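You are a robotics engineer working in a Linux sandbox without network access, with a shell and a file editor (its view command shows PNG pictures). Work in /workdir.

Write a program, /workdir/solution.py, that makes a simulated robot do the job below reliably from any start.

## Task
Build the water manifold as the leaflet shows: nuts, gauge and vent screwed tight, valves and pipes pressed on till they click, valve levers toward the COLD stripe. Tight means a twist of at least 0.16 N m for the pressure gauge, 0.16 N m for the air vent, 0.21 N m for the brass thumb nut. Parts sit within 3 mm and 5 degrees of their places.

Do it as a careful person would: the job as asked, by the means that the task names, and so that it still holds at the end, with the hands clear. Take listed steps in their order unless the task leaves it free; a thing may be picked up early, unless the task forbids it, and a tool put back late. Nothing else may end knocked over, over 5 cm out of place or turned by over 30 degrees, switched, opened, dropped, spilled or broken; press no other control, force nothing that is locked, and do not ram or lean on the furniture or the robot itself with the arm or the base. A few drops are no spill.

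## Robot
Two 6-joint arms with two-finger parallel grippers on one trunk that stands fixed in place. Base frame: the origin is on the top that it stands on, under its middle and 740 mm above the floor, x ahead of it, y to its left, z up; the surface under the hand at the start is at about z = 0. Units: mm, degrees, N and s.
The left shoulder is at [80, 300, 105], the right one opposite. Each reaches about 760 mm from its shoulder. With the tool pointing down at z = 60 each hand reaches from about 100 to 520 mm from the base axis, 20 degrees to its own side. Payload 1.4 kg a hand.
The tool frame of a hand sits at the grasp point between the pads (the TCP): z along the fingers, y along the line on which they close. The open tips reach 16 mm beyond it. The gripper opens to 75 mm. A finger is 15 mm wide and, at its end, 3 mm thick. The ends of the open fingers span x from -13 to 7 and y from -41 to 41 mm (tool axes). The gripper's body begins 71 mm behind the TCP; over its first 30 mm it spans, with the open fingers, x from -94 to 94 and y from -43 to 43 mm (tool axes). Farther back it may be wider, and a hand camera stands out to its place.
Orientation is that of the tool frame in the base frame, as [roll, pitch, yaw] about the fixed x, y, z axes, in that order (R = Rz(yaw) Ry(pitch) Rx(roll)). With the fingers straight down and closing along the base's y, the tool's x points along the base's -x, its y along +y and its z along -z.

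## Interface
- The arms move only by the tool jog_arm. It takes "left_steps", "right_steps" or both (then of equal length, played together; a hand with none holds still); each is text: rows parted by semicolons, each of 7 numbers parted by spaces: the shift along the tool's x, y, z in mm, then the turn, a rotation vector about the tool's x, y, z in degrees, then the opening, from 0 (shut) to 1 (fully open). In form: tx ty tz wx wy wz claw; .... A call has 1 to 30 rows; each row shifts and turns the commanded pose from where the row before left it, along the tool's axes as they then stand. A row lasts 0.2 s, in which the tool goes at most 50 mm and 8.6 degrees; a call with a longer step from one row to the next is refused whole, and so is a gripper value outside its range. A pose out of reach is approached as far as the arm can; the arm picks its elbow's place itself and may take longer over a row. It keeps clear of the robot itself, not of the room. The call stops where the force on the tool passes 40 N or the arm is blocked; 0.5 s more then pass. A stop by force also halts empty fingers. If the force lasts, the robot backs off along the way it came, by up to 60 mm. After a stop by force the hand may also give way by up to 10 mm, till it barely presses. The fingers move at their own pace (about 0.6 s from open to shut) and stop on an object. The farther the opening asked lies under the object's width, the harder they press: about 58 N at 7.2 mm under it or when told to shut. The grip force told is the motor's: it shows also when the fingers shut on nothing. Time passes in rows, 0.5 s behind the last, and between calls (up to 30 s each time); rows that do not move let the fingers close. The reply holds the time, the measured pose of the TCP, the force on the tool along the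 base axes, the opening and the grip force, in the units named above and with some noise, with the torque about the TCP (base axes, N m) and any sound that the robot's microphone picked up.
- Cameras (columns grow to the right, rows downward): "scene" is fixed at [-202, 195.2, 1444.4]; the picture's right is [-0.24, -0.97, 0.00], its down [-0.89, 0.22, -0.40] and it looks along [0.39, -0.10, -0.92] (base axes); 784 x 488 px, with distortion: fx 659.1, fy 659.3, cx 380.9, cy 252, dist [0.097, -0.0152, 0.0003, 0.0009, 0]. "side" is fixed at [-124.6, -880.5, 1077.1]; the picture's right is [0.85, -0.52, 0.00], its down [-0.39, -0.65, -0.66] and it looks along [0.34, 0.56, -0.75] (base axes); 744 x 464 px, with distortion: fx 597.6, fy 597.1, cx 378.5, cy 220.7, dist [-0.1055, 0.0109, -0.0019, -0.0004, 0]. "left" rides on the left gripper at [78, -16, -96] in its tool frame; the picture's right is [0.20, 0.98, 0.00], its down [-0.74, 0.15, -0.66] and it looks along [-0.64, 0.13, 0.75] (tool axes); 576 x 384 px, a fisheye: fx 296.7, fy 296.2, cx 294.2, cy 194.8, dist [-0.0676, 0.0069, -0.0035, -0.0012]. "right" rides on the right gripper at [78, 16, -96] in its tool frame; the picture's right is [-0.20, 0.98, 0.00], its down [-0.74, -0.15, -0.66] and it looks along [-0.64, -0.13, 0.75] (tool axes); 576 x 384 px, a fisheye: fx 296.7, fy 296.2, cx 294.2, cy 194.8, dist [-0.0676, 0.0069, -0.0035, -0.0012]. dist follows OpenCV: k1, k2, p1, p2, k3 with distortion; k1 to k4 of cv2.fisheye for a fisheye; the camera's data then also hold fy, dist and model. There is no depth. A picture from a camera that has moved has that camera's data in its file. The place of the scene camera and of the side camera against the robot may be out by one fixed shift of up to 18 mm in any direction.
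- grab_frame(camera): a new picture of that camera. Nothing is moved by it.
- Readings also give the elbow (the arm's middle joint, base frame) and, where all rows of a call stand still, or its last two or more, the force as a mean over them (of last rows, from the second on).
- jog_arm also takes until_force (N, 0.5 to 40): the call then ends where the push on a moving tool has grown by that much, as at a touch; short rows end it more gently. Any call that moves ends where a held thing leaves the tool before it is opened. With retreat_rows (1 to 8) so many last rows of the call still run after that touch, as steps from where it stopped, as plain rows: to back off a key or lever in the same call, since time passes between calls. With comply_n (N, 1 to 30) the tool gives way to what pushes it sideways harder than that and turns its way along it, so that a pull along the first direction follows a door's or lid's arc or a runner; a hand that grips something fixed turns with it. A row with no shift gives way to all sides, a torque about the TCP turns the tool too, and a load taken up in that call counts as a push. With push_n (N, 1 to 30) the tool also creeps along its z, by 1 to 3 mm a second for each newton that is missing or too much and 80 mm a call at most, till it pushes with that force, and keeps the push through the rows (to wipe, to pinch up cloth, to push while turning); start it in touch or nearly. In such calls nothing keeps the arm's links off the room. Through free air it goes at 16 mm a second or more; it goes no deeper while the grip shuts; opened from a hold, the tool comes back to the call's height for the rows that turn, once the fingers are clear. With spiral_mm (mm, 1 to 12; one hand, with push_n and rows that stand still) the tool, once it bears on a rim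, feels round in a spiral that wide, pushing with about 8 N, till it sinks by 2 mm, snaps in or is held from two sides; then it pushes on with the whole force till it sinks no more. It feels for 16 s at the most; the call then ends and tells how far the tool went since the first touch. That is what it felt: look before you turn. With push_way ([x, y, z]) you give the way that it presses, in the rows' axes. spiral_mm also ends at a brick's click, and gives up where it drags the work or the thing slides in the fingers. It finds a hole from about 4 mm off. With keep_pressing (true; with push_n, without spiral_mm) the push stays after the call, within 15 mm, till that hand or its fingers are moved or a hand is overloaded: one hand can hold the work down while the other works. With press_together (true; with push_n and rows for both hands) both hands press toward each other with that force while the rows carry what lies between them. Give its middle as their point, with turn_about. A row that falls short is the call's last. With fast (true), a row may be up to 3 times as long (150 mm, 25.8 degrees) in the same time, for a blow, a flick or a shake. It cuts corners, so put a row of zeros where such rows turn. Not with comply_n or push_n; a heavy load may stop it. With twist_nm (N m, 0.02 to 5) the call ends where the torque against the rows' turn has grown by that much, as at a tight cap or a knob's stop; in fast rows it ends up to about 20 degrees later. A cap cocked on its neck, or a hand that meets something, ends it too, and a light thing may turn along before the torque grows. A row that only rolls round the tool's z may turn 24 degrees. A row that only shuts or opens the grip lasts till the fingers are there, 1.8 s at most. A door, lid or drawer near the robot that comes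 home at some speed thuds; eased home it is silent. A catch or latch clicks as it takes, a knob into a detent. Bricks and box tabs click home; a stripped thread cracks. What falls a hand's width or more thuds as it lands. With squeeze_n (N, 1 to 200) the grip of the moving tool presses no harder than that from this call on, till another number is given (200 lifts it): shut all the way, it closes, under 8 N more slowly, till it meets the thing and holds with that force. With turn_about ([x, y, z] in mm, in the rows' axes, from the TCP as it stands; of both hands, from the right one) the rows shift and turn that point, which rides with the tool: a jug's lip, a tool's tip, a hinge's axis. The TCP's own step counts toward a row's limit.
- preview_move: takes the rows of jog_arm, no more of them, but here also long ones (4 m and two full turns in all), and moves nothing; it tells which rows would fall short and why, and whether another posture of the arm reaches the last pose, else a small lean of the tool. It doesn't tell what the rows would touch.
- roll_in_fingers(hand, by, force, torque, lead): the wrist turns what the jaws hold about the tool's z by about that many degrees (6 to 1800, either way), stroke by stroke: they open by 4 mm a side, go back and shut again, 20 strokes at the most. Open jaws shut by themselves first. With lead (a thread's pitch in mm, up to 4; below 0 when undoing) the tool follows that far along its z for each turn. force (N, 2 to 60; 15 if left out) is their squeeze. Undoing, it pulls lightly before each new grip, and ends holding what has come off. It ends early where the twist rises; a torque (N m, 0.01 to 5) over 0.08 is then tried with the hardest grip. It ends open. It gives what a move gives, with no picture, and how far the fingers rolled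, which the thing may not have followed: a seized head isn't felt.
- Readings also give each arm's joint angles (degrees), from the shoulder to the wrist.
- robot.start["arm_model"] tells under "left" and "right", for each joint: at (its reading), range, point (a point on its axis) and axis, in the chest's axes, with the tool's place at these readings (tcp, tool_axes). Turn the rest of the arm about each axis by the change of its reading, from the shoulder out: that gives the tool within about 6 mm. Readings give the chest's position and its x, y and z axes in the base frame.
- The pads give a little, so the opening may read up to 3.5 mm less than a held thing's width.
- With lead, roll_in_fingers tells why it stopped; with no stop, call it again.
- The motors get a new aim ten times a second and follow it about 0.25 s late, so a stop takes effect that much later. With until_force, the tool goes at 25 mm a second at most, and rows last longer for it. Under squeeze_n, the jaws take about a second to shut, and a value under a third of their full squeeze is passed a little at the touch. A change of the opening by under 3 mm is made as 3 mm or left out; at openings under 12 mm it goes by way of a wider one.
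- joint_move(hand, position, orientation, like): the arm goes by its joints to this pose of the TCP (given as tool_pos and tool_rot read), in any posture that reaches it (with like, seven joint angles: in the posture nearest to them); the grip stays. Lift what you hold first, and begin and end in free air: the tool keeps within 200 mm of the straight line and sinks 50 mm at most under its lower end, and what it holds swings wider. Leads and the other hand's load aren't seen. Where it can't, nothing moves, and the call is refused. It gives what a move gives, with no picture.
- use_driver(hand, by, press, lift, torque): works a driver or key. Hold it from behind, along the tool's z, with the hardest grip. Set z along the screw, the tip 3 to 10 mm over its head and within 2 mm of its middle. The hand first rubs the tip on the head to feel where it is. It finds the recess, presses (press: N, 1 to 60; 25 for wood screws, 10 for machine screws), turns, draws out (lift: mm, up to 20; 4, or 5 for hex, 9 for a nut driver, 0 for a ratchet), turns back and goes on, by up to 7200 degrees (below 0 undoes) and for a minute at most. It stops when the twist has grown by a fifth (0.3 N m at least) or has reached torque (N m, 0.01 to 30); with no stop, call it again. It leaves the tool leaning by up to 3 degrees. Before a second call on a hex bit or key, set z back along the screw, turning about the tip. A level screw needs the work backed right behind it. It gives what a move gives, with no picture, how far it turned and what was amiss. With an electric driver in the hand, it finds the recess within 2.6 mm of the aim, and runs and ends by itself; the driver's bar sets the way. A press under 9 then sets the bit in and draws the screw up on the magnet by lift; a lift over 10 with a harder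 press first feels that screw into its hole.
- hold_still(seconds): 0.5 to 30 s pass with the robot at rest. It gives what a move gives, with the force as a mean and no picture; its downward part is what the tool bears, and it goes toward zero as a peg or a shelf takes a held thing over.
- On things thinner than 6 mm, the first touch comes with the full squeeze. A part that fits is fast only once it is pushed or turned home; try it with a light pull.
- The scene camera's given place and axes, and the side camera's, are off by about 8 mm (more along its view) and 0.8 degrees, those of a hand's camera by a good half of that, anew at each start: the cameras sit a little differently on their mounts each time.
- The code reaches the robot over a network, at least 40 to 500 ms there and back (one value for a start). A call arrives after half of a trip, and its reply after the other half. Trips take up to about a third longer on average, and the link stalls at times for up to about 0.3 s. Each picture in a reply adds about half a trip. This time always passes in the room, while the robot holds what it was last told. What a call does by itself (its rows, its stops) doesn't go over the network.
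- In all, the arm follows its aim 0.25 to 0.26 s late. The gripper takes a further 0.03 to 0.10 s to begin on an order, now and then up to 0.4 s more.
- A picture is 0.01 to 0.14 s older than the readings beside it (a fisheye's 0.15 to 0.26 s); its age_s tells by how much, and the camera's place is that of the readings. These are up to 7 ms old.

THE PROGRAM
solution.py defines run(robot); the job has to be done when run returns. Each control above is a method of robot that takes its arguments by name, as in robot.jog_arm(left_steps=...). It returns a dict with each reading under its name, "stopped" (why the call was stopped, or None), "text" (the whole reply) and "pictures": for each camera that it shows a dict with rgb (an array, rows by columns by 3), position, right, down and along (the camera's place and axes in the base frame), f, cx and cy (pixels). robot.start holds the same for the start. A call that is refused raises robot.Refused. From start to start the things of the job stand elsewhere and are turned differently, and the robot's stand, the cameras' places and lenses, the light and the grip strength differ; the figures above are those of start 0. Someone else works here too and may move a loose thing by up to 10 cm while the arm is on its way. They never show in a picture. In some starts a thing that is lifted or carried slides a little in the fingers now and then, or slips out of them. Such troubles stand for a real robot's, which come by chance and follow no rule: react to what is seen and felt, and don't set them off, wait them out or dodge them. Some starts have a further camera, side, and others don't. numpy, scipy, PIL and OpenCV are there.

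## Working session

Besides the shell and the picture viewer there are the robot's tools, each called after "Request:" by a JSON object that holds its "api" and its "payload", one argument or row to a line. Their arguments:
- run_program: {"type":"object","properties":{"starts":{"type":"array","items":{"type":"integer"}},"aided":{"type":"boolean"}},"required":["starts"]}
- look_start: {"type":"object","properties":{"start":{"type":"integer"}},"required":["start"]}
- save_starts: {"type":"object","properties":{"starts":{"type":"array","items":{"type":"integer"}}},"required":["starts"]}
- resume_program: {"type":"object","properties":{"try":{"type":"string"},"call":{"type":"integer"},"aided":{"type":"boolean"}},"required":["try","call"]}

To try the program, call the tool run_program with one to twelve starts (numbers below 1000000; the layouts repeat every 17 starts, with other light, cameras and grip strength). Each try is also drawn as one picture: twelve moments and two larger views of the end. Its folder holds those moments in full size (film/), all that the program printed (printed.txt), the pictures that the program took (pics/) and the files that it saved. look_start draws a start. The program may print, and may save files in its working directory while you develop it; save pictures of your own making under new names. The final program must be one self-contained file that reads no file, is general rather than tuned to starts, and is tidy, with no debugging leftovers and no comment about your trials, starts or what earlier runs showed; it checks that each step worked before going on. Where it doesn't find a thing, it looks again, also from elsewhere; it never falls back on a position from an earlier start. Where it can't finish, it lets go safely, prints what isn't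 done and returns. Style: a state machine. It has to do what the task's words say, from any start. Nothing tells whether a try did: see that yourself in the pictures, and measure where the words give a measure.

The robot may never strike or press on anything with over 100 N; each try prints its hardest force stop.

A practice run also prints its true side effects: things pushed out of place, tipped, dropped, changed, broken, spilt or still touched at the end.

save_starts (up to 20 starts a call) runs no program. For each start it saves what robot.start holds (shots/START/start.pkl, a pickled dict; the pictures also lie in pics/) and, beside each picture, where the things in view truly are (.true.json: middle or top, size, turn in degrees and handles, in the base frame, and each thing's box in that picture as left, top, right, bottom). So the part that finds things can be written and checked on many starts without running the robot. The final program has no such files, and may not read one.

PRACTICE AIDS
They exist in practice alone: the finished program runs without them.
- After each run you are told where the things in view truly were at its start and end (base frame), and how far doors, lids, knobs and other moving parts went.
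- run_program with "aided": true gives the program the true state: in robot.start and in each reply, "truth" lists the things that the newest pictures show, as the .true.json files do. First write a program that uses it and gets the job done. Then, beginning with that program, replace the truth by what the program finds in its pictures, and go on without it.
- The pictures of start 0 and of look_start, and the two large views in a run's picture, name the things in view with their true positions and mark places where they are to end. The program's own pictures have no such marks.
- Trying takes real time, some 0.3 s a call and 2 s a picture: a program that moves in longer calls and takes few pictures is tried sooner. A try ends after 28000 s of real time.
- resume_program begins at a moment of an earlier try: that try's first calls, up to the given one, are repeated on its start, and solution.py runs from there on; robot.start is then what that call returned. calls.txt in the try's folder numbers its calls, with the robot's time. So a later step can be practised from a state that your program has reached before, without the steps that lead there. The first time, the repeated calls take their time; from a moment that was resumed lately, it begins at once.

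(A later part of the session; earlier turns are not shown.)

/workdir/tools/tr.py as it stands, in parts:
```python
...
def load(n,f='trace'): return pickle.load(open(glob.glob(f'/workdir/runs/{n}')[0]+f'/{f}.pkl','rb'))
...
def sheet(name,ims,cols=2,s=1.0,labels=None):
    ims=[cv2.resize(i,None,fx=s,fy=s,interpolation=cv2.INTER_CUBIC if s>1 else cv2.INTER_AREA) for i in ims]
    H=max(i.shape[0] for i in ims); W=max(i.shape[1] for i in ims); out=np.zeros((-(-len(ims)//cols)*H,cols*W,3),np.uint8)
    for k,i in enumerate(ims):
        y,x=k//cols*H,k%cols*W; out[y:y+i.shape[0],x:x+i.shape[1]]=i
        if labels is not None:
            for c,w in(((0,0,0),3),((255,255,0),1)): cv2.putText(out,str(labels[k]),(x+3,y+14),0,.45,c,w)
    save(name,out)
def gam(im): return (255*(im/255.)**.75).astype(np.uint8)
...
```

```bash
cd /workdir; cat src/06_hand.py
```

```text
# ------------------------------------------------------------------------------------- hands

FULL_OPENING = 75
FRICTION_LEAD = np.array([0.25, 0.49, 0.52, 0.38, 0.36, 0.39])
DOWNWARD = np.array([1.0, 1.0, 1.0, -1.0, 1.0, 1.0])
STIFFNESS = np.radians([80.0, 80.0, 80.0, 10.0, 10.0, 10.0])
MOST_DROOP = np.array([0.8, 1.4, 1.8, 1.8, 1.2, 1.0])
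RUN_UP = np.array([6.0, 4.0, 2.7, 1.3, 0.5, 0.0])


class Setback(Exception):
    """A step did not come off; the state machine looks again and starts that part anew."""


class Astray(Setback):
    """The plate is not where it was."""


class Hand:
    """One arm with its gripper and camera."""

    def __init__(self, robot, name):
        self.robot, self.name, self.side = robot, name, SIDE[name]
        self.arm, self.opening, self.slack = Arm(self.side), FULL_OPENING, 0.0
        self.reply, self.rested, self.clicks, self.calibrated = robot.start, True, 0, False
        self.aim, self.adrift = self.read_pose(), False
        self.q = inverse(self.side, self.aim)
        self.carry(0.0, np.zeros(3))
        picture = robot.start["pictures"][name]
        self.mount, self.tone = inv(self.aim) @ given_pose(picture), wood_tone([picture["rgb"]])
        self.lens = View(picture, self.mount, self.tone)
        self.blind = self.lens.mask([(gripper_solids(FULL_OPENING), np.eye(4))], 6).astype(np.uint8)

    def reading(self, what):
        return self.reply[f"{self.name}_{what}"]

    def read_pose(self):
        T = shift(*self.reading("tool_pos"))
        T[:3, :3] = Rotation.from_euler("xyz", self.reading("tool_rot"), degrees=True).as_matrix()
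        return T

    @property
    def tool(self):
        return self.arm.tool(self.q, self.slack)

    @property
    def width(self):
        return float(self.reading("grip_width"))

    def carry(self, weight, centre):
        """Allows from now on for a weight that hangs at a point of the tool."""
        self.weight, self.centre, self.droop, self.strain = weight, centre, np.zeros(6), np.zeros(6)

    def strain_for(self, q, force, point):
        """How far the soft joints' aims must lie beyond them to exert a force at a point of the tool."""
        return jacobian(self.side, q + self.arm.zeros, point)[:, :3] @ force / STIFFNESS

    def allowance(self, q):
        return self.droop + self.strain_for(q, UP * self.weight, self.centre)

    def note(self, reply):
        self.reply = reply
        q = inverse(self.side, self.read_pose())
        moved, self.q = q - self.q, q
        self.slack = float(np.clip(self.slack - moved[0] / Arm.PLAY[0], -1, 1))
        heard = reply["text"].partition("heard:")[2].partition("\n")[0]
        self.clicks += "snap" in heard or "click" in heard

    def rows(self, poses):
        """The text that takes the commanded pose through these read poses."""
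        steps = [np.r_[untwist(inv(A) @ B), self.opening / FULL_OPENING]
                 for A, B in itertools.pairwise([self.aim, *poses])]
        return "; ".join(" ".join(f"{value:.4f}" for value in step) for step in steps)

    def play(self, poses, rest=False, **options):
        """Runs through read poses, and tells why that stopped early, if it did."""
        poses, self.rested = np.array([*poses, *[poses[-1]] * 2 * rest]), False
        for some in (poses[first:first + 30] for first in range(0, len(poses), 30)):
            steps = {f"{self.name}_steps": self.rows(some)}
            try:
                if self.huddled(some) and "fall short" in self.robot.preview_move(**steps)["text"]:
                    self.arm.wariness += 4
                    raise Setback(f"the {self.name} arm would meet the robot")
                reply = self.robot.jog_arm(**steps, **options)
            except self.robot.Refused as refusal:
                raise Setback(f"a move of the {self.name} arm was refused") from refusal
            self.aim = some[-1]
            self.note(reply)
            if reply["stopped"]:
                self.aim, self.strain, self.adrift = self.read_pose(), np.zeros(6), True
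                return reply["stopped"]
            if "out of reach" in reply["text"]:
                self.anchor()
                return "it is out of reach"
        self.rested = rest
        return None

    def huddled(self, poses):
        """Whether the tool moves close to the robot's own body."""
        places = poses[:, :3, 3]
        near = min(norm(places - shoulder(self.side)).min(), norm(places[:, :2] - MAST).min() + 50) < 230
        return near and max(gap(self.aim, poses[-1])) > 3

    def anchor(self):
        """Makes sure of the commanded pose again, which the robot has changed on its own."""
        self.aim, self.strain, self.adrift = self.read_pose(), np.zeros(6), True
        with contextlib.suppress(self.robot.Refused):
            self.note(self.robot.joint_move(hand=self.name, position=self.reading("tool_pos"),
                                            orientation=self.reading("tool_rot"), like=self.reading("joint angles")))
            self.adrift = False

    def set_opening(self, opening):
        self.opening = opening
        self.play([self.aim])

    def paced(self, q, speeds):
        """Read poses along a close-set joint path, one a row, at speeds in mm a row."""
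        T = forward(self.side, q)
        step = inv(T[:-1]) @ T[1:]
        turns = np.degrees(Rotation.from_matrix(step[:, :3, :3]).magnitude())
        along = np.r_[0, np.cumsum(np.maximum(norm(step[:, :3, 3]), 4.6 * turns) + 1e-6)]
        limits = np.broadcast_to(speeds, len(q)).astype(float)
        limits[[0, -1]] = 10.0
        speeds = np.sqrt((limits ** 2 + 36 * np.abs(along[:, None] - along)).min(1))
        rows = np.r_[0, np.cumsum(np.diff(along) / speeds[1:])]
        marks = np.linspace(0, rows[-1], int(rows[-1]) + 2)[1:]
        return list(forward(self.side, np.stack([np.interp(marks, rows, joint) for joint in q.T], 1)))

    def follow(self, waypoints, roomy, speed=80.0):
        """Moves along a joint path, at that speed where the given test finds room and slowly elsewhere."""
        goal = waypoints[-1]
        way = np.sign(goal - next((q for q in waypoints[::-1] if travel_cost(q, goal) > 1), goal))
        q = close_set([inverse(self.side, self.aim), *waypoints[1:-1],
                       goal + way * FRICTION_LEAD + self.allowance(goal)])
        self.strain = np.zeros(6)
        stopped = self.play(self.paced(q, np.where(roomy(q), speed, 24.0)), rest=True, fast=True)
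        distance, angle = gap(forward(self.side, self.q), forward(self.side, goal))
        if not stopped and (self.adrift or distance > 20 or angle > 6):
            self.anchor()
        if stopped or distance > 20 or angle > 6:
            raise Setback(f"the {self.name} arm did not get there: {stopped or 'it fell short'}")

    def joints_for(self, goal, slack):
        wanted = self.arm.exact(goal, slack)
        if self.arm.room(wanted) < 0:
            raise Setback(f"the {self.name} arm does not reach")
        return wanted

    def steer(self, aims, **options):
        """Runs through joint aims, one a row, with rows put in between where they lie too far apart."""
        aims = np.clip(aims, LIMITS[:, 0] + 0.3, LIMITS[:, 1] - 0.3)
        rows, before = [], inverse(self.side, self.aim)
        for q in aims:
            distance, angle = gap(forward(self.side, before), forward(self.side, q))
            count = int(max(distance / 42, angle / 8.2) / (2.5 if options.get("fast") else 1)) + 1
            rows += list(np.linspace(before, q, count + 1)[1:])
            before = q
        return self.play(list(forward(self.side, np.array(rows))), **options)

    def glide(self, goal, mm=8.0, **options):
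        """Takes the tool straight to a world pose, so many mm a row, and tells why it stopped early."""
        wanted = self.joints_for(goal, self.slack)
        change, held = wanted - self.q, inverse(self.side, self.aim) - self.strain
        lead, still = np.sign(change) * FRICTION_LEAD + self.allowance(wanted), self.q + self.allowance(wanted)
        moving, self.strain = np.abs(change) > 0.25, np.zeros(6)
        held = np.clip(held, still - FRICTION_LEAD, still + FRICTION_LEAD)
        start, end = (forward(self.side, np.where(moving, q + lead, held)) for q in (self.q, wanted))
        move = untwist(inv(start) @ end)
        count = int(max(norm(move[:3]) / mm, norm(move[3:]) / 4)) + 1
        poses = np.array([start @ twist(move * k / count) for k in range(1, count + 1)])
        return self.steer(inverse(self.side, poses), **options)

    def catch_up(self, goal):
        """Makes for a world pose anew if the tool has ended up off it, as it does when the commanded pose creeps."""
        if gap(self.tool, goal)[0] > 3.5:
            self.anchor()
            self.glide(goal)

    def exert(self, forces, point, **options):
        """Bears on what the tool touches with these forces, one a row, without turning."""
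        base = inverse(self.side, self.aim) - self.strain
        strains = np.array([self.strain_for(self.q, force, point) for force in forces])
        self.strain = strains[-1]
        return self.steer(base + strains, **options)

    def relax(self):
        """Lets the joints' aims come to where the joints are, so that nothing springs on opening."""
        self.strain = np.zeros(6)
        self.steer(np.linspace(inverse(self.side, self.aim), self.q, 3)[1:])

    def sweep(self, tools, push=0.0, **options):
        """Lets the fingers come to their opening, then runs through world poses, pushing down."""
        q = np.array([self.joints_for(T, 0.0) for T in tools])
        aims = q + np.sign(np.gradient(q, axis=0)) * FRICTION_LEAD + self.droop
        aims += [self.strain_for(posture, -UP * push, np.zeros(3)) for posture in q]
        self.strain = np.zeros(6)
        return self.steer([inverse(self.side, self.aim), *aims[1:], q[-1] + self.droop], **options)

    def settle(self, goal, within):
        """Comes to a pose with a slow run-up of all joints, which friction upsets least."""
        wanted = self.joints_for(goal, -1.0)
        for _ in range(2):
            path = wanted + self.allowance(wanted) + DOWNWARD * FRICTION_LEAD * (1 - RUN_UP[:, None])
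            path = np.clip(path, LIMITS[:, 0] + 0.3, LIMITS[:, 1] - 0.3)
            lead_in = self.paced(close_set([inverse(self.side, self.aim), path[0]]), 30.0)
            if self.play(lead_in + list(forward(self.side, path))):
                raise Setback(f"the {self.name} hand met something")
            miss = self.tool[:3, 3] - goal[:3, 3]
            if norm(miss * [1, 1, 0.4]) < within:
                return
            learnt = np.array([0.3, 0.6, 0.6, 0.6, 0.4, 0.4]) * (wanted - self.q)
            self.droop = np.clip(self.droop + learnt, -MOST_DROOP, MOST_DROOP)
        if norm(miss[:2]) > 5:
            self.droop = np.zeros(6)
            self.anchor()
            raise Setback(f"the {self.name} hand does not come to rest where it should")

    def picture(self):
        if not self.rested:
            self.play([self.aim])
        return self.robot.grab_frame(camera=self.name)["pictures"][self.name]

    def view_of(self, picture, q, slack):
        tool = self.arm.tool(q, slack)
        view = View(picture, tool @ self.mount, self.tone)
        view.cover = [(gripper_solids(round(self.width)), tool), *arm_bodies(self.side, q)[:2]]
        return view

    def coverage(self, q, points):
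        """For each of many postures, how well the camera makes out parts at these points."""
        cameras = self.arm.frames(q)[-1] @ self.mount
        uv = self.lens.pixel(apply(inv(cameras), points))
        shows = self.lens.inside(uv, 20) & (sample(self.blind, uv) == 0)
        return shows * sight_value(cameras[:, None, :3, 3], points)

    def find_mount(self, pictures):
        """Places the camera on the hand by the open fingers, which stand still in its pictures."""
        self.tone = wood_tone([p["rgb"] for p in pictures])
        steady = np.mean([p["rgb"] for p in pictures], 0).astype(np.uint8)
        view = View({**pictures[0], "rgb": steady}, self.mount, self.tone)
        light = np.log(steady[..., 1] + 4.0)
        dark = sigmoid((np.percentile(light[200:300, 120:460], 30) + 0.3 - light) / 0.08)
        view.set_colours(np.eye(7)[WOOD] * (1 - dark[..., None]) + np.eye(7)[BLACK] * dark[..., None])
        fingers = fit(view, gripper_solids(FULL_OPENING), np.eye(4), belief(np.eye(4), 4, 0.5),
                      reaches=(20, 12, 8, 5, 3, 2, 2))
        if fingers.score > 0.6:
            self.mount = inv(fingers.pose) @ self.mount
        return fingers.score > 0.6


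class Calibration:
    """A Kalman filter over the errors of both arms and the plate's place, fed with plate views."""

    def __init__(self, hands, plate):
        self.hands = hands
        self.state = np.r_[Arm.USUAL, Arm.USUAL, plate[:2, 3], heading(plate[:3, 0])]
        self.covariance = np.diag(np.r_[Arm.SPREAD, Arm.SPREAD, 50, 50, 10] ** 2)

    @staticmethod
    def plate_of(state):
        return shift(*state[24:26]) @ turn("z", state[26])

    @property
    def plate(self):
        return self.plate_of(self.state)

    def loosen(self, mm, degrees, plate=None):
        """Allows for the plate having been moved."""
        self.covariance[24:, 24:] += np.diag([mm, mm, degrees]) ** 2
        if plate is not None:
            self.state[24:] = np.r_[plate[:2, 3], heading(plate[:3, 0])]

    def update(self, hand, q, slack, view, found):
        first = 12 * self.hands.index(hand)
        used = np.r_[first:first + 12, 24:27]
        measured = inv(view.pose) @ found.pose

        def miss(state):
            camera = Arm(hand.side, state[first:first + 12]).tool(q, slack) @ hand.mount
            return untwist(inv(self.plate_of(state)) @ camera @ measured)

        lever = np.eye(6)
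        lever[:3, 3:] = np.radians(np.cross(inv(measured)[:3, 3], np.eye(3)).T)
        noise = (np.linalg.inv(found.information + np.eye(6) * 1e-4)
                 + lever @ np.diag([0.45] * 3 + [0.13] * 3) ** 2 @ lever.T)
        state, steps = self.state, np.eye(27)
        for _ in range(3):
            error, J = miss(state), np.zeros((6, 27))
            J[:, used] = np.stack([(miss(state + 0.01 * steps[k]) - error) * 100 for k in used], 1)
            spread = J @ self.covariance @ J.T + noise
            surprise = error + J @ (self.state - state)
            if surprise @ np.linalg.solve(spread, surprise) > 40:
                self.loosen(3, 1)
                spread = J @ self.covariance @ J.T + noise
            gain = self.covariance @ J.T @ np.linalg.inv(spread)
            state = self.state - gain @ surprise
        if surprise @ np.linalg.solve(spread, surprise) > 100:
            return False
        self.state, self.covariance = state, self.covariance - gain @ spread @ gain.T
        for k, each in enumerate(self.hands):
            each.arm = Arm(each.side, state[12 * k:12 * k + 12])
        return True


def sight_value(eye, points):
    """How well parts at these points of the table can be made out from a camera's place."""
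    distance = norm(points - eye)
    return np.clip((eye[..., 2] / distance - 0.45) / 0.3, 0, 1) * np.clip((620 - distance) / 220, 0, 1)


def viewpoints(arm, target, distance):
    """Postures whose camera sees a point between the fingertips, and how steeply each looks down."""
    yaw, tilt, way = grid(range(-180, 180, 15), (0, 12, 24, 36, 50, 65), range(-90, 91, 30)).T
    outward = heading(np.asarray(target) - shoulder(arm.side))
    T = turn("z", outward + way) @ turn("y", 180 - tilt) @ turn("z", yaw)
    sight = T[:, :3, :3] @ unit([-0.43, 0.1 * arm.side, 0.9])
    T[:, :3, 3] = target - sight * distance - T[:, :3, :3] @ [78, -16 * arm.side, -96]
    return arm.solve(T), angle_between(sight, -UP)
```

```bash
cd /workdir/tools; cat > t200.py <<'E'
from tr import *
import json
R='/workdir/runs/024_start382/pics/'
ns=['108_left','111_left','116_left','118_left','126_left','129_left','131_left','136_left','139_left','159_left','164_left','167_left']
ims=[cv2.imread(R+n+'.png')[...,::-1] for n in ns]
for n in ns:
    j=json.load(open(R+n+'.json')); print(n,np.round(j['position']),np.round(j['along'],2),{k:v for k,v in j.items() if 'time' in k or 'call' in k})
sheet('a382',ims,3,0.9,ns)
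E
python t200.py; grep -c grab_frame ../runs/024_start382/calls.txt; grep -n grab_frame ../runs/024_start382/calls.txt | awk '{print $1}' | tr '\n' ' '
```

```text
108_left [447. 246. 269.] [-0.37  0.39 -0.85] {}
111_left [323. 298. 193.] [ 0.63  0.08 -0.78] {}
116_left [324. 288. 169.] [ 0.57  0.12 -0.81] {}
118_left [362.  27. 167.] [ 0.34  0.51 -0.79] {}
126_left [458. 160. 181.] [-0.42 -0.56 -0.71] {}
129_left [391. 137. 275.] [-0.15 -0.32 -0.94] {}
131_left [456. 160. 186.] [-0.41 -0.56 -0.71] {}
136_left [450. 156. 154.] [-0.43 -0.52 -0.74] {}
139_left [212. 126. 186.] [ 0.08 -0.64 -0.76] {}
159_left [200. 120. 167.] [ 0.1  -0.58 -0.81] {}
164_left [143. 455. 135.] [ 0.86  0.19 -0.48] {}
167_left [206. 148. 169.] [ 0.09 -0.84 -0.54] {}
65
3:3 5:5 7:7 10:10 12:12 15:15 21:21 24:24 27:27 31:31 33:33 35:35 37:37 41:41 43:43 46:46 50:50 52:52 54:54 56:56 58:58 61:61 66:66 68:68 71:71 74:74 77:77 79:79 83:83 85:85 89:89 91:91 96:96 98:98 105:105 107:107 109:109 114:114 116:116 134:134 139:139 141:141 144:144 147:147 150:150 153:153 158:158 161:161 164:164 167:167 170:170 175:175 178:178 181:181 184:184 187:187 190:190 193:193 196:196 199:199 201:201 204:204 207:207 210:210 213:213 
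```

```bash
cd /workdir; cat src/05_terrain.py
```

```text
# ------------------------------------------------------------------- obstacles and free paths

CELL = 2.5
CORNER = np.array([-250.0, -1100.0])
MAP_SHAPE = (440, 840)
TALL = 2000.0
TIGHT, NEAR, WIDE, ROOMY = range(4)
MARGINS = (2.5, 7.5, 15.0, 45.0)
HEADROOM = (1.5, 1.5, 10.0, 35.0)
PARKED = np.array([0.0, -35.0, 95.0, -15.0, 90.0, 0.0])
BODY_POINTS = np.vstack([
    grid((-96, -74), (-42, -21, 0, 21, 42), (-51,)), grid((-50, -27, -4), (-42, -21, 0, 21, 42), (-62,)),
    grid((-96, -4), (-42, 0, 42), (-80, -102)), ring(32, -125, 8, (-44, 0)), ring(32, -160, 8, (-44, 0)),
    grid((15, 35, 55), (-12, 12), (-94,)), grid((72, 94), (-30, -10, 10, 30), (-91, -122))])
BODY_BERTHS, FINGER_BERTH = np.interp(BODY_POINTS[:, 0], (-70, -4, 15), (72, 65, 48)), 44.0


def cells(xy):
    """Row and column of places in the maps."""
    index = ((xy - CORNER) / CELL + 0.5).astype(np.int32)
    return (np.clip(index[..., 0], 0, MAP_SHAPE[0] - 1), np.clip(index[..., 1], 0, MAP_SHAPE[1] - 1))


def map_places():
    return np.moveaxis(np.indices(MAP_SHAPE), 0, -1) * CELL + CORNER


def grown(heights, by):
    square, cross = np.ones((3, 3), np.uint8), cv2.getStructuringElement(cv2.MORPH_CROSS, (3, 3))
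    for k in range(round(by / CELL)):
        heights = cv2.dilate(heights, square if k % 2 else cross)
    return heights


def height_map(bodies):
    pieces = [apply(T, piece) for solids, T in bodies for solid in solids for piece in solid.pieces]
    heights = np.zeros(MAP_SHAPE, np.float32)
    for P in sorted(pieces, key=lambda P: P[:, 2].max()):
        corners = ((P[:, 1::-1] - CORNER[::-1]) / CELL).round().astype(np.int32)
        cv2.fillConvexPoly(heights, cv2.convexHull(corners), max(float(P[:, 2].max()), 0.0))
    return heights


@functools.cache
def finger_points(opening):
    """Points all over both fingers, close enough together that no part fits between them."""
    points = []
    for s in (-1, 1):
        corners = finger_corners(opening, s)
        for a, b, count in zip(corners, corners[1:], (1, 2, 1, 2, 2)):
            for section in np.linspace(a, b, count, endpoint=False):
                front, edge, back, _ = section
                steps = int(norm(edge - back) / 13) + 2
                points += [front, *np.linspace(edge, back, steps)]
        points += list(np.linspace(*corners[-1, 1:3], 5))
    return np.array(points)


class Terrain:
    """How high everything stands that one arm has to keep clear of.

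    Long ways are to stay above the floor, for what has not been seen or has been moved since.
    """

    def __init__(self, heights, arm, floor):
        self.arm, self.maps = arm, []
        heights = heights.copy()
        self.add_column(heights, shoulder(-arm.side), 76)
        self.add_column(heights, MAST, 58)
        self.links = grown(heights, MARGINS[ROOMY])
        self.add_column(self.links, MAST, 66 + MARGINS[ROOMY])
        self.add_column(heights, shoulder(arm.side), 55, 110.0)
        for before, now in itertools.pairwise((0,) + MARGINS[:ROOMY]):
            heights = grown(heights, now - before)
            self.maps.append(heights)
        self.maps[WIDE:] = np.maximum(heights, floor), np.maximum(self.links, floor)

    @staticmethod
    def add_column(heights, place, radius, top=TALL):
        row, column = cells(np.asarray(place, float)[:2])
        cv2.circle(heights, (int(column), int(row)), round(radius / CELL), top, -1)

    def clear(self, points, level):
        floor = self.maps[level][cells(points[..., :2])] + HEADROOM[level]
        return (points[..., 2] >= floor).all(-1)

    def admits(self, q, opening, level, load=None):
        """Which of many postures leave room for the arm, its fingers and the points it carries."""
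        ok = self.arm.room(q) > 1.0
        frames = self.arm.frames(q[ok])
        elbow, wrist, roll, tool = frames[2], frames[3], frames[5], frames[6] @ self.arm.tip
        links = np.concatenate([apply(elbow, [(0, 0, 0), (-60, 0, 80), (-60, 0, 160)]),
                                apply(wrist, [(0, 0, 0)]), apply(roll, [(0, 0, 0)])], -2)
        body = apply(tool, BODY_POINTS)
        body[..., 2] -= np.minimum(0.06 * body[..., 2], 4)
        free = self.clear(links, ROOMY) & self.clear(body, max(level, NEAR))
        points = finger_points(opening) if load is None else np.vstack([finger_points(opening), load])
        free[free] = self.clear(apply(tool[free], points), level)
        folded = free & (norm(tool[:, :3, 3] - shoulder(self.arm.side)) < 420)
        near = apply(inv(frames[1][folded]) @ tool[folded], np.vstack([BODY_POINTS, points]))
        near[..., 2] -= near[..., 2].clip(0, UPPER_ARM)
        berths = np.r_[BODY_BERTHS, np.full(len(points), FINGER_BERTH)] + self.arm.wariness
        free[folded] = (norm(near) > berths).all(-1)
        ok[ok] = free
        return ok


def raised(q, by, drawn_in=0.0):
    """The posture with the shoulder leaned back, which lifts the hand."""
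    lifted = q + np.array([0, -by - drawn_in, drawn_in, 0, 0, 0])
    return np.clip(lifted, LIMITS[:, 0] + 3, LIMITS[:, 1] - 3) if by or drawn_in else q


JOINT_SWEEP = np.array([8.0, 8.0, 7.0, 4.5, 3.5, 3.0])


def travel_cost(a, b):
    return norm((a - b) * JOINT_SWEEP)


def close_set(waypoints):
    return np.vstack([np.linspace(a, b, int(travel_cost(a, b) / 6) + 3)
                      for a, b in itertools.pairwise(waypoints)])


def ways_up(arm, q):
    """Postures above a given one: straight up where the arm can, else leaning out or drawn back."""
    side, tool = arm.side, forward(arm.side, q)
    across = np.cross(UP, unit((tool[:3, 3] - shoulder(side)) * [1, 1, 0]))
    found = [q]
    for height in (25, 50, 85, 130, 190):
        options = inverse(side, np.array([shift(z=height) @ turned_about(tool[:3, 3], -lean * across) @ tool
                                          for lean in (0, 5, 10, 18, 30)]))
        found += list(options[arm.room(options) > 2][:1])
    return found + [raised(q, *lift) for lift in ((8, 0), (18, 0), (32, 0), (48, 0), (12, 20), (25, 35))]


def find_path(terrain, start, goal, opening, load=None, may_escape=True):
    """Joint waypoints from start to goal, or None. Margins narrow only close to both ends."""
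    for zones in (((70, 1e9, WIDE), (35, 70, NEAR), (12, 35, TIGHT)),
                  ((170, 1e9, WIDE), (80, 170, NEAR), (25, 80, TIGHT))):
        path = search_path(terrain, start, goal, opening, load, zones)
        if path is not None:
            return path
    above = ways_up(terrain.arm, start)[2]
    if may_escape and not terrain.admits(start[None], opening, WIDE, load)[0]:
        path = find_path(terrain, above, goal, opening, load, False)
    return path and [start, *path]


def search_path(terrain, start, goal, opening, load, zones):
    known = {}

    def free(a, b):
        key = (a.tobytes(), b.tobytes())
        if key not in known:
            q = np.linspace(a, b, int(travel_cost(a, b) / 12) + 2)
            away = np.minimum(travel_cost(q, start), travel_cost(q, goal))
            known[key] = all(terrain.admits(q[(away > low) & (away <= high)], opening, level, load).all()
                             for low, high, level in zones)
        return known[key]

    def cost(path):
        return sum(travel_cost(a, b) for a, b in itertools.pairwise(path))

    exits = [q for q in ways_up(terrain.arm, start) if free(start, q)]
    entries = [q for q in ways_up(terrain.arm, goal) if free(q, goal)]
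    for path in sorted(([start, a, b, goal] for a in exits for b in entries), key=cost):
        if free(path[1], path[2]):
            return path
    chance = np.random.default_rng(len(known))
    stops = np.clip(raised((start + goal) / 2, 25) + chance.normal(0, 1, (400, 6)) * [30, 25, 30, 30, 30, 60],
                    LIMITS[:, 0] + 3, LIMITS[:, 1] - 3)
    stops = stops[terrain.admits(stops, opening, WIDE, load)]
    for stop in sorted(stops, key=lambda q: cost([start, q, goal]))[:60]:
        before = next((a for a in exits if free(a, stop)), None)
        after = None if before is None else next((b for b in entries if free(stop, b)), None)
        if after is not None:
            return [start, before, stop, after, goal]
    return None
```

View /workdir/v/a382.png

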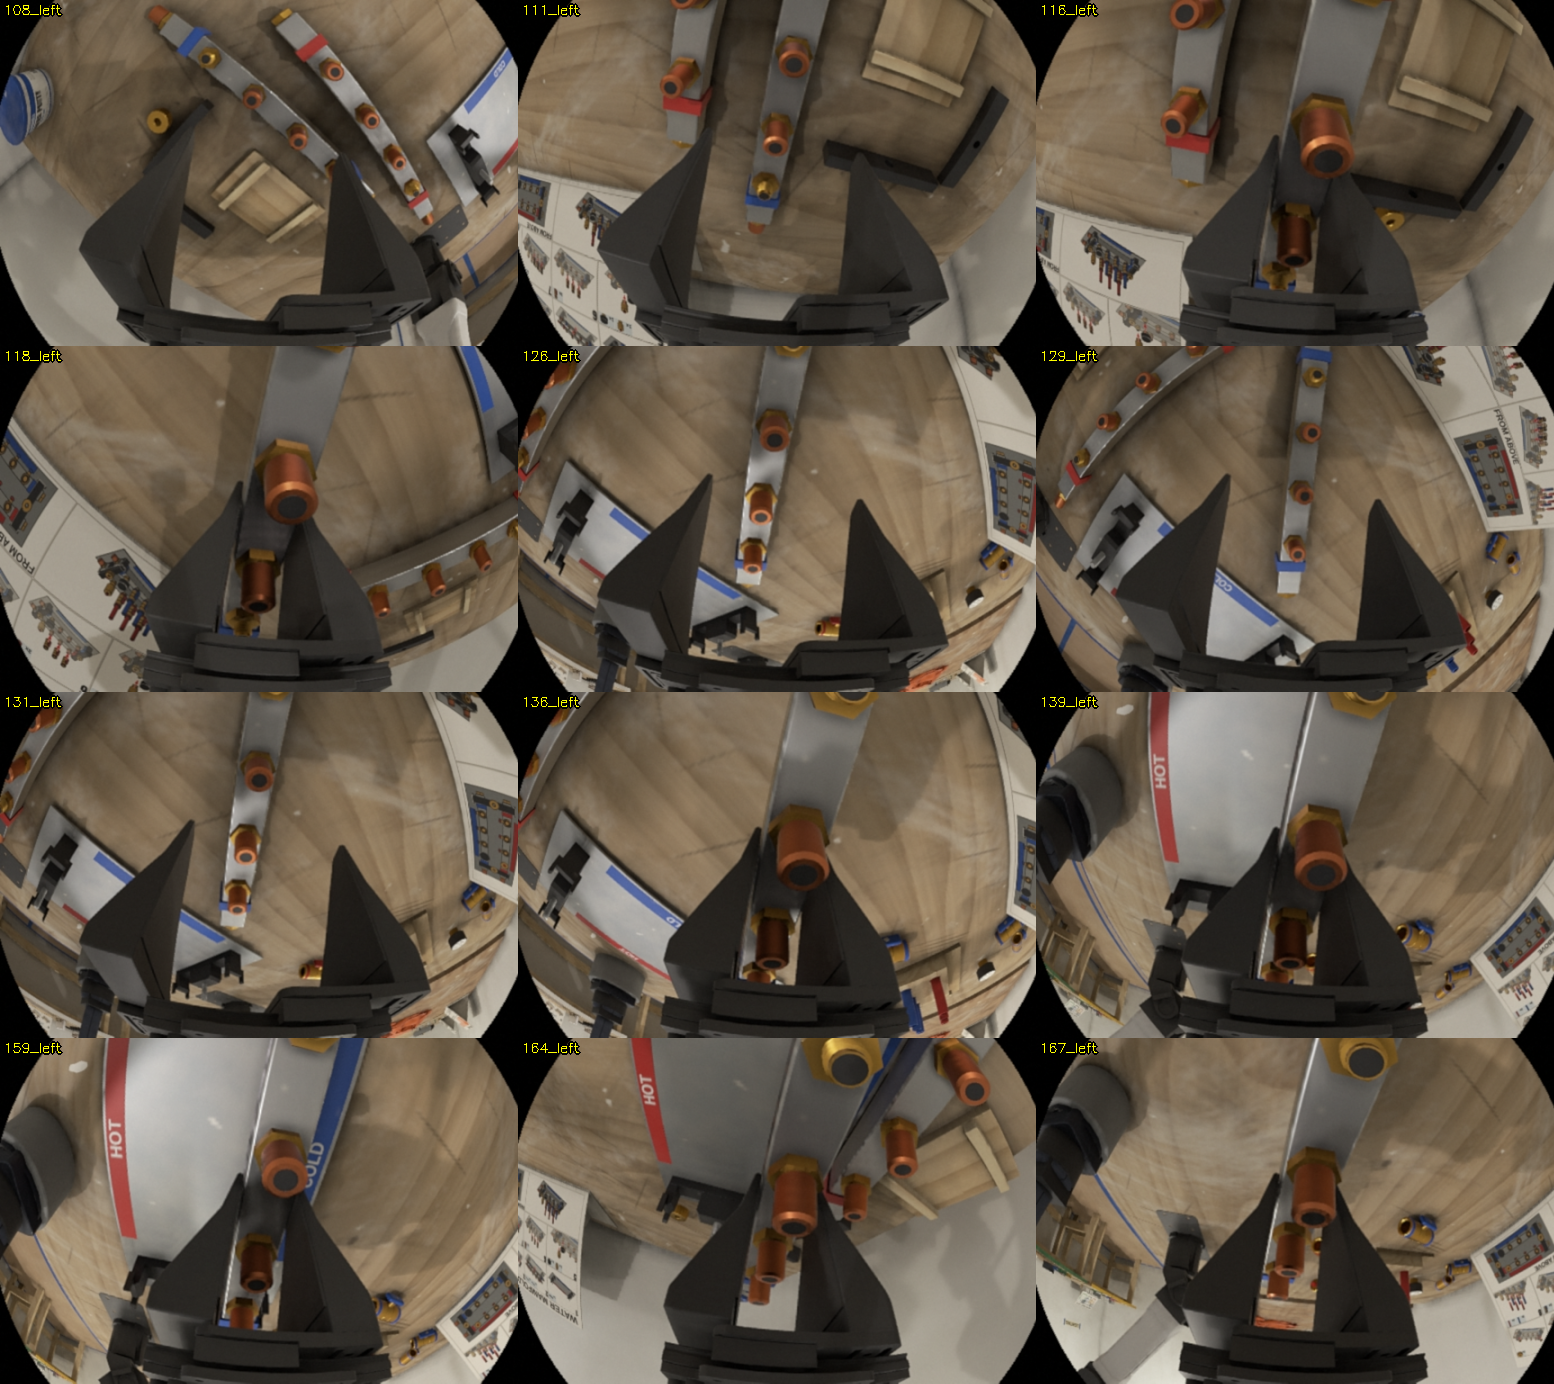

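```bash
cd /workdir/tools; cat > t201.py <<'E'
from tr import *
R='/workdir/runs/024_start382/pics/'
ns=['139_left','159_left','164_left','167_left']
ims=[gam(cv2.imread(R+n+'.png')[...,::-1]) for n in ns]
sheet('a382',ims,2,1.6,ns)
E
python t201.py; ls ../runs/024_start382/film; cat ../src/09_planning.py
```

```text
00_0s.png
01_19s.png
02_46s.png
03_93s.png
04_115s.png
05_145s.png
06_186s.png
07_224s.png
08_267s.png
09_318s.png
10_374s.png
11_431s.png


# -------------------------------------------------------------------- choosing grips and stops

NEVER = 1e6
WIDE_GAP, NARROW_GAP = 20, 10
GRIP_SLACK, STOP_COST = 2.0, 16.0
SKEWS = np.array([0 * UP, *(yaw * UP + roll for yaw in (-24, -12, 0, 12, 24) for roll in (0 * UP, *ring(13, 0, 6)))])
FINGERTIP = np.array([0.5, 0.0, 16.0])


def tilt_of(tools):
    return angle_between(tools[..., :3, 2], -UP)


def top_of(kind, poses):
    return apply(poses, kind.hull)[..., 2].max(-1)


def opening_for(width, room):
    return min(round(width + room), FULL_OPENING)


def lifted(tools, by):
    """Tool poses moved up the way that keeps a part between the fingers."""
    closing = tools[..., :3, 1]
    way = unit(UP - closing * closing[..., 2:]) * np.asarray(by)[..., None]
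    return shift(*np.moveaxis(way, -1, 0)) @ tools


def leaned(arm, tools):
    """Tool poses leaned outward a little, where the arm would not reach them otherwise."""
    poses = tools.reshape(-1, 4, 4).copy()
    across = np.cross(UP, unit((poses[:, :3, 3] - shoulder(arm.side)) * [1, 1, 0]))
    short = np.arange(len(poses))
    for _ in range(4):
        short = short[arm.reach(poses[short]) < 3]
        if len(short):
            poses[short, :3, :3] = (Rotation.from_rotvec(-3.5 * across[short], degrees=True).as_matrix()
                                    @ poses[short, :3, :3])
    return poses.reshape(tools.shape)


def hovering(arm, tools, tops):
    """Poses above tool poses in which the fingertips are clear of parts of these heights."""
    return leaned(arm, lifted(tools, np.clip(tops + 8 - apply(tools, [FINGERTIP])[..., 0, 2], 18, 45)))


def pose_costs(terrain, tools, widths, tops, straight):
    """How awkward it is to open and shut the fingers round parts at many tool poses.

    From there the tool has to rise by the length straight without leaning, and on over the part's top.
    """
    shape, tools, arm = tools.shape[:-2], tools.reshape(-1, 4, 4), terrain.arm
    costs = np.full(len(tools), NEVER)
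    index = np.flatnonzero((tools[:, 2, 2] < -0.4) & (np.abs(tools[:, 2, 1]) < 0.86))
    index = index[arm.reach(tools[index]) > 2.5]
    tools, widths, tops = tools[index], *(np.broadcast_to(each, shape).ravel()[index] for each in (widths, tops))
    q = arm.solve(tools)
    room = np.minimum(arm.room(q), arm.reach(lifted(tools, straight)))
    reached = (room > 2.5) & (arm.reach(hovering(arm, tools, tops)) > 2.5)
    for width in np.unique(widths):
        k = np.flatnonzero(reached & (widths == width))
        k = k[terrain.admits(q[k], opening_for(width, NARROW_GAP), TIGHT)]
        costs[index[k]] = (8 * ~terrain.admits(q[k], opening_for(width, WIDE_GAP), TIGHT)
                           + 4 * ~terrain.admits(q[k], opening_for(width, WIDE_GAP), NEAR)
                           + 8 * np.exp(-room[k] / 6) + 14 * np.exp((14 - q[k, 2]) / 20)
                           + (0.3 + arm.wariness / 8) * np.maximum(q[k, 2] - 125, 0)
                           + tilt_of(tools[k]) / 12 + np.interp(np.abs(tools[k, 2, 1]), (0, 0.3, 0.4), (0, 3.6, 40)))
    return costs.reshape(shape)


def widest_opening(terrain, tool, width, rooms=(WIDE_GAP, 15, NARROW_GAP, 7)):
    """As wide an opening round a part as its surroundings allow."""
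    q = terrain.arm.solve(tool[None])
    return opening_for(width, next((room for room in rooms if terrain.admits(q, opening_for(width, room), TIGHT)[0]),
                                   rooms[-1]))


def longest_arc(terrain, seat, hold, width, top, straight, room=0.0):
    """The longest clockwise sweep of a hold round the axis of a seat: its first angle and its span."""
    angles = np.arange(0, -720, -5.0)
    tools = seat @ turn("z", angles) @ hold
    free = pose_costs(terrain, tools, width, top, straight) < NEVER
    free &= terrain.arm.reach(lifted(tools, straight)) > room
    free[1:] &= np.abs(np.diff(terrain.arm.solve(tools)[:, 5])) < 30
    spans = [5.0 * (np.argmin(np.r_[free[first:], False]) - 1) for first in range(72)]
    return angles[np.argmax(spans)], max(spans)


def exposure(bench, places):
    """How far places lie out toward the table's edges, off which a part that slips might roll."""
    x, y, used = places[..., 0], places[..., 1], CHART[bench.chart.stood_on][:, 1]
    return np.max([170 - x, used.min() + 60 - y, y - used.max() + 60], 0).clip(0)


def pinches(kind, pose, chance, count=2000):
    """Makeshift grips on any two spots of a part that face apart: tool poses, widths, and how unsafe they are."""
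    points, normals = apply(pose, kind.skin.points), kind.skin.normals @ pose[:3, :3].T
    spots = chance.choice(np.flatnonzero(np.abs(normals[:, 2]) < 0.75), count)
    closing = unit(normals[spots] + chance.normal(0, 0.12, (count, 3)))
    tools = (shift(*points[spots].T) @ turn("z", heading(closing) - 90) @ turn("x", angle_between(closing, -UP) - 90)
             @ turn("y", chance.uniform(125, 235, count))
             @ shift(chance.uniform(-3, 4, count), 0, chance.uniform(-13, -2, count)))
    x, y, z = np.moveaxis(apply(inv(tools), points), -1, 0)
    levels, fronts, _, backs, *_ = np.array(FINGER_SECTIONS)[::-1].T
    between = (z < FINGERTIP[2]) & (x < np.interp(z, levels, fronts)) & (x > np.interp(z, levels, backs))
    touches = []
    for s in (-1, 1):
        out = np.where(between, s * y, -1e3)
        weights = np.exp((out - out.max(1)[:, None]) / 0.6)
        facing = (s * tools[:, :3, 1] @ normals.T * (weights > 0.2)).max(1)
        touches.append([out.max(1), np.average(x, 1, weights), np.average(z, 1, weights), facing])
    one, other = np.array(touches)
    widths, askew, depth = one[0] + other[0], norm((one - other)[1:3].T), FINGERTIP[2] - np.maximum(one, other)[2]
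    tools = tools @ shift(y=(other - one)[0] / 2)
    ok = ((np.abs(widths - 35) < 27) & (askew < 2 + 0.12 * widths) & (depth > 3) & (np.minimum(one, other)[3] > 0.85)
          & (apply(tools, [FINGERTIP])[:, 0, 2] > points[:, 2].min() - 4))
    costs = askew + 12 * np.exp((3 - depth) / 2.5) + 0.15 * norm(tools[:, :3, 3] - apply(pose, kind.middle))
    return tools[ok], widths[ok].round(), costs[ok]


def stops_for(bench, part, stances):
    """Many pairs of a pose in which to let go of a part and of the rest it comes to, and the room round each.

    The stances are such pairs at the table's origin.
    """
    kind, empty = part.kind, bench.heights([part])[::CHART_STEP, ::CHART_STEP] < 1
    clean, speckled = (cv2.distanceTransform(np.pad(empty & bench.chart.bare(lax), 1).astype(np.uint8), cv2.DIST_L2, 5)
                       for lax in (False, True))
    room = np.maximum(clean, np.minimum(speckled, 2))[1:-1, 1:-1] * CHART_STEP * CELL

    def room_round(points):
        return room[tuple(index // CHART_STEP for index in cells(points[..., :2]))].min(-1)

    places = CHART[::2, ::2].reshape(-1, 3)
    places = places[(np.abs(shoulder_range(places) - 340) < 170) & (exposure(bench, places) < 85)]
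    appeal = -0.12 * norm(places - bench.plate[:3, 3]) - 0.04 * norm(places - part.centre)
    appeal -= 0.1 * exposure(bench, places)
    rest, level = kind.resting(part.pose)
    stops = [[turned_about(part.centre, yaw * UP) @ rest] * 2 for yaw in range(0, 360 * bool(level), 30)]
    for stop in np.array(stances):
        footprint = thinned(apply(stop[0], kind.hull) * [1, 1, 0], kind.radius / 12)
        yaws = np.arange(0, 1 if kind.round and abs(stop[0, 2, 2]) > 0.99 else 360, 15 if kind.radius > 100 else 30)
        for spin in turn("z", yaws):
            spare = room_round(places[:, None] + apply(spin, footprint))
            merit = np.where(spare > 12, np.minimum(spare, 70) + appeal, -np.inf)
            for _ in range(24):
                if merit.max() > -np.inf:
                    place = places[merit.argmax()]
                    stops.append(shift(*place) @ spin @ stop)
                    merit[norm(places - place) < 60] = -np.inf
    stops = np.array(stops).reshape(-1, 2, 4, 4)
    spare = room_round(apply(stops[:, 0], kind.hull))
    return stops[spare > 12], spare[spare > 12]


@dataclass
class Plan:
    """A hand and its hold on a part, in one of the part's equal frames. A makeshift only serves to get it clear."""
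    hand: Hand
    symmetry: np.ndarray
    hold: np.ndarray
    width: float
    skew: np.ndarray
    makeshift: bool


class Route:
    """The cheapest chain of grips, and of stops on the table between them, from a part to its seat.

    A bold route pays no heed to small parts that lie in the fingers' way, and may brush other things.
    """

    def __init__(self, bench, hands, part, step, bold=False):
        self.bench, self.hands, self.part, self.kind, self.step = bench, hands, part, part.kind, step
        self.bold = bold
        self.terrains = {hand: self.terrain(hand) for hand in hands}
        self.seat = bench.plate @ step.seat
        self.finish = {hand: self.seat_costs(hand, self.kind.grips, self.kind.widths).min(0)
                       + self.kind.grip_costs / 2 for hand in hands}
        self.onward, self.stops = dict(self.finish), None

    def terrain(self, hand):
        ignored = [part for part in self.bench.loose if part is self.part or self.bold and part.kind in SMALL_KINDS]
        return Terrain((self.bench.heights(ignored) - 4 * self.bold).clip(0), hand.arm, 0.0)

    def costs(self, hand, poses, holds, widths, straight=8.0):
        """For each pose of the part, each of its symmetries and each hold: how awkward that hold is there."""
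        found = [np.zeros((0, len(self.kind.symmetries), len(holds)))]
        batch = max(1, 12000 // (len(self.kind.symmetries) * len(holds)))
        for some in (poses[first:first + batch] for first in range(0, len(poses), batch)):
            tools = some[:, None, None] @ self.kind.symmetries[:, None] @ holds
            found.append(self.tool_costs(hand, tools, widths, top_of(self.kind, some)[:, None, None], straight))
        return np.concatenate(found)

    def tool_costs(self, hand, tools, widths, tops, straight):
        """How awkward tool poses are, the more so where something has gone amiss before."""
        costs = pose_costs(self.terrains[hand], tools, widths, tops, straight)
        for failed, tool in self.bench.mishaps:
            same_spot = norm(apply(tools - tool, [FINGERTIP])[..., 0, :]) < 10
            costs += 8 * (same_spot & (np.abs(tools[..., :3, 1] @ tool[:3, 1]) > 0.95))
            if failed is hand:
                costs += 10 * (np.abs((tools - tool)[..., :3, :]) < (0.25, 0.25, 0.25, 15)).all((-1, -2))
        return costs

    def grip_costs(self, hand, poses, straight=8.0):
        return self.costs(hand, poses, self.kind.grips, self.kind.widths, straight) + self.kind.grip_costs / 2

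    def seat_costs(self, hand, holds, widths, above=np.eye(4)):
        costs = self.costs(hand, (above @ self.seat)[None], holds, widths, self.step.joint.entry + 6)[0]
        tilts = tilt_of(self.seat @ self.kind.symmetries[:, None] @ holds)
        if self.step.joint.way == "screw":
            return np.max([np.roll(costs, k, 0) for k in range(3)], 0) + 0.9 * tilts
        if self.step.joint.way == "press":
            return costs + (0.25 if self.kind.round else 2.0) * np.maximum(tilts - 15, 0)
        return costs

    def add_stops(self, stances=None):
        """Works out what it costs to go on from each stop, and from each grip by way of up to three stops."""
        self.stops, room = stops_for(self.bench, self.part, stances or self.kind.stops)
        cramped = 14.0 * (room < 22) + 0.1 * exposure(self.bench, self.stops[:, 0, :3, 3])
        toppled = np.abs(self.stops[:, 0] - self.stops[:, 1]).max((1, 2)) > 0.01
        puts = {hand: self.grip_costs(hand, self.stops[:, 0]).min(1) for hand in self.hands}
        takes = {hand: puts[hand].copy() for hand in self.hands}
        for hand in self.hands:
            takes[hand][toppled] = self.grip_costs(hand, self.stops[toppled, 1]).min(1) + 10
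        for _ in range(3):
            self.stop_values = STOP_COST + cramped + np.min(
                [(takes[hand] + self.onward[hand]).min(1) for hand in self.hands], 0)
            self.onward = {hand: np.minimum(self.finish[hand],
                                            (puts[hand] + self.stop_values[:, None]).min(0, initial=NEVER))
                           for hand in self.hands}

    def pick(self, busy):
        """The plan for taking the part with one of its proper grips, or None."""
        for skews in (SKEWS[:1], SKEWS[:len(SKEWS) if self.kind in SMALL_KINDS else 1]):
            poses = np.array([self.part.askew(skew) for skew in skews])
            here = np.array([self.grip_costs(hand, poses, draw_of(self.part)) + 2 * (hand is not busy)
                             + norm(skews * [2, 2, 1])[:, None, None] for hand in self.hands])
            if here.min() < NEVER and self.stops is None and self.totals(here).min() > 2 * STOP_COST:
                self.add_stops()
            totals = self.totals(here)
            if totals.min() < NEVER:
                k, skew, symmetry, grip = np.unravel_index(totals.argmin(), totals.shape)
                return Plan(self.hands[k], self.kind.symmetries[symmetry], self.kind.grips[grip],
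                            self.kind.widths[grip], skews[skew], skew > 0)
        return None

    def totals(self, here):
        return here + np.array([self.onward[hand] for hand in self.hands])[:, None, None]

    def pinch(self):
        """The plan for taking a part that lies badly in any way at all, or None. The fingers may have to brush by."""
        part, top, chance = self.part, top_of(self.kind, self.part.pose), np.random.default_rng(self.part.failures)
        tools, widths, unsafe = map(np.concatenate, zip(*(pinches(self.kind, part.pose, chance) for _ in range(10))))
        for leeway, narrower, fewest in ((0.0, 0, 10), (0.0, 3, 10), (CELL, 3, 3), (2 * CELL, 3, 1)):
            self.bench.leeway = leeway
            self.terrains = {hand: self.terrain(hand) for hand in self.hands}
            costs = unsafe + [np.maximum(*(self.tool_costs(hand, tools, widths - less, top, draw_of(part))
                                           for less in (narrower, NARROW_GAP - 2))) for hand in self.hands]
            if (costs < NEVER).sum() >= fewest:
                k, best = np.unravel_index(costs.argmin(), costs.shape)
                return Plan(self.hands[k], np.eye(4), inv(part.pose) @ tools[best], widths[best], 0 * UP, True)
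        self.bench.leeway = 0.0
        return None

    def put(self, hand, grasp, width, seat_allowed=True):
        """Where to take the held part: a stop, or None for its seat, and the symmetry to do that in.

        If it cannot be laid down in a proper way, it is laid down as it hangs. With no place for it at all,
        the symmetry is None too.
        """
        hold = (inv(grasp) @ shift(z=-GRIP_SLACK))[None]
        stop, symmetry = self.best_place(hand, hold, width, seat_allowed)
        if symmetry is None:
            hanging = hand.tool @ grasp
            stance = on_table(self.kind.solids, shift(*-apply(hanging, self.kind.middle)) @ hanging)
            self.add_stops([(stance, self.kind.resting(stance)[0])])
            stop, symmetry = self.best_place(hand, hold, width, seat_allowed)
        return stop, symmetry

    def best_place(self, hand, hold, width, seat_allowed):
        """A part that sits deeper in the fingers than was meant is let go a little above the table."""
        options = [(NEVER, None, None)]
        for above in shift(z=np.array([0, 2, 4, 7, 10])):
            if seat_allowed:
                costs = self.seat_costs(hand, hold, width, above)[:, 0]
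                options.append((costs.min(), None, self.kind.symmetries[costs.argmin()]))
            if self.stops is None and options[-1][0] > 1.6 * STOP_COST:
                self.add_stops()
            if self.stops is not None and len(self.stops):
                costs = (self.costs(hand, above @ self.stops[:, 0], hold, width)[..., 0]
                         + np.minimum(self.stop_values, NEVER / 2)[:, None])
                k, symmetry = np.unravel_index(costs.argmin(), costs.shape)
                options.append((costs.min(), (above @ self.stops[k, 0], self.stops[k, 1]),
                                self.kind.symmetries[symmetry]))
            best = min(options, key=lambda option: option[0])
            if best[0] < NEVER / 4:
                break
        return best[1:]


def drag_stroke(bench, arm, part):
    """Tool poses in which shut fingers, laid flat over a far part, draw it a free way toward the arm, or None."""
    way, tilt, roll, beyond = grid((0, -15, 15, -30, 30), (45, 50, 55, 60), (-90, 90), (14, 6, -2, -10)).T
    frames = shift(*part.centre[:2]) @ turn("z", heading(part.centre - shoulder(arm.side)) + way)
    poses, path = inv(frames) @ part.pose, frames[:, None] @ shift(np.arange(0, -101, -10))
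    tips = shift(apply(poses, part.kind.hull)[..., 0].max(-1) + beyond, 0, 6)
    tools = path @ (tips @ turn("y", 180 - tilt) @ turn("z", roll) @ shift(*-FINGERTIP))[:, None]
    heights, q = bench.heights([part]), arm.solve(tools)
    free = Terrain(heights, arm, 0.0).admits(q.reshape(-1, 6), 0, TIGHT).reshape(q.shape[:2]) & (q[..., 2] > 25)
    free &= (heights[cells(apply(path @ poses[:, None], part.kind.hull)[..., :2])] < 1).all(-1)
    lengths = np.cumprod(free, 1).sum(1)
    best = np.argmax(8 * lengths + beyond - 0.3 * np.abs(way) - 0.5 * tilt)
    return tools[best, :lengths[best]] if lengths[best] > 3 else None


def draw_of(part):
    """How far a part has to be drawn straight up before it is free."""
    return 38.0 if part.hole else 8.0
```

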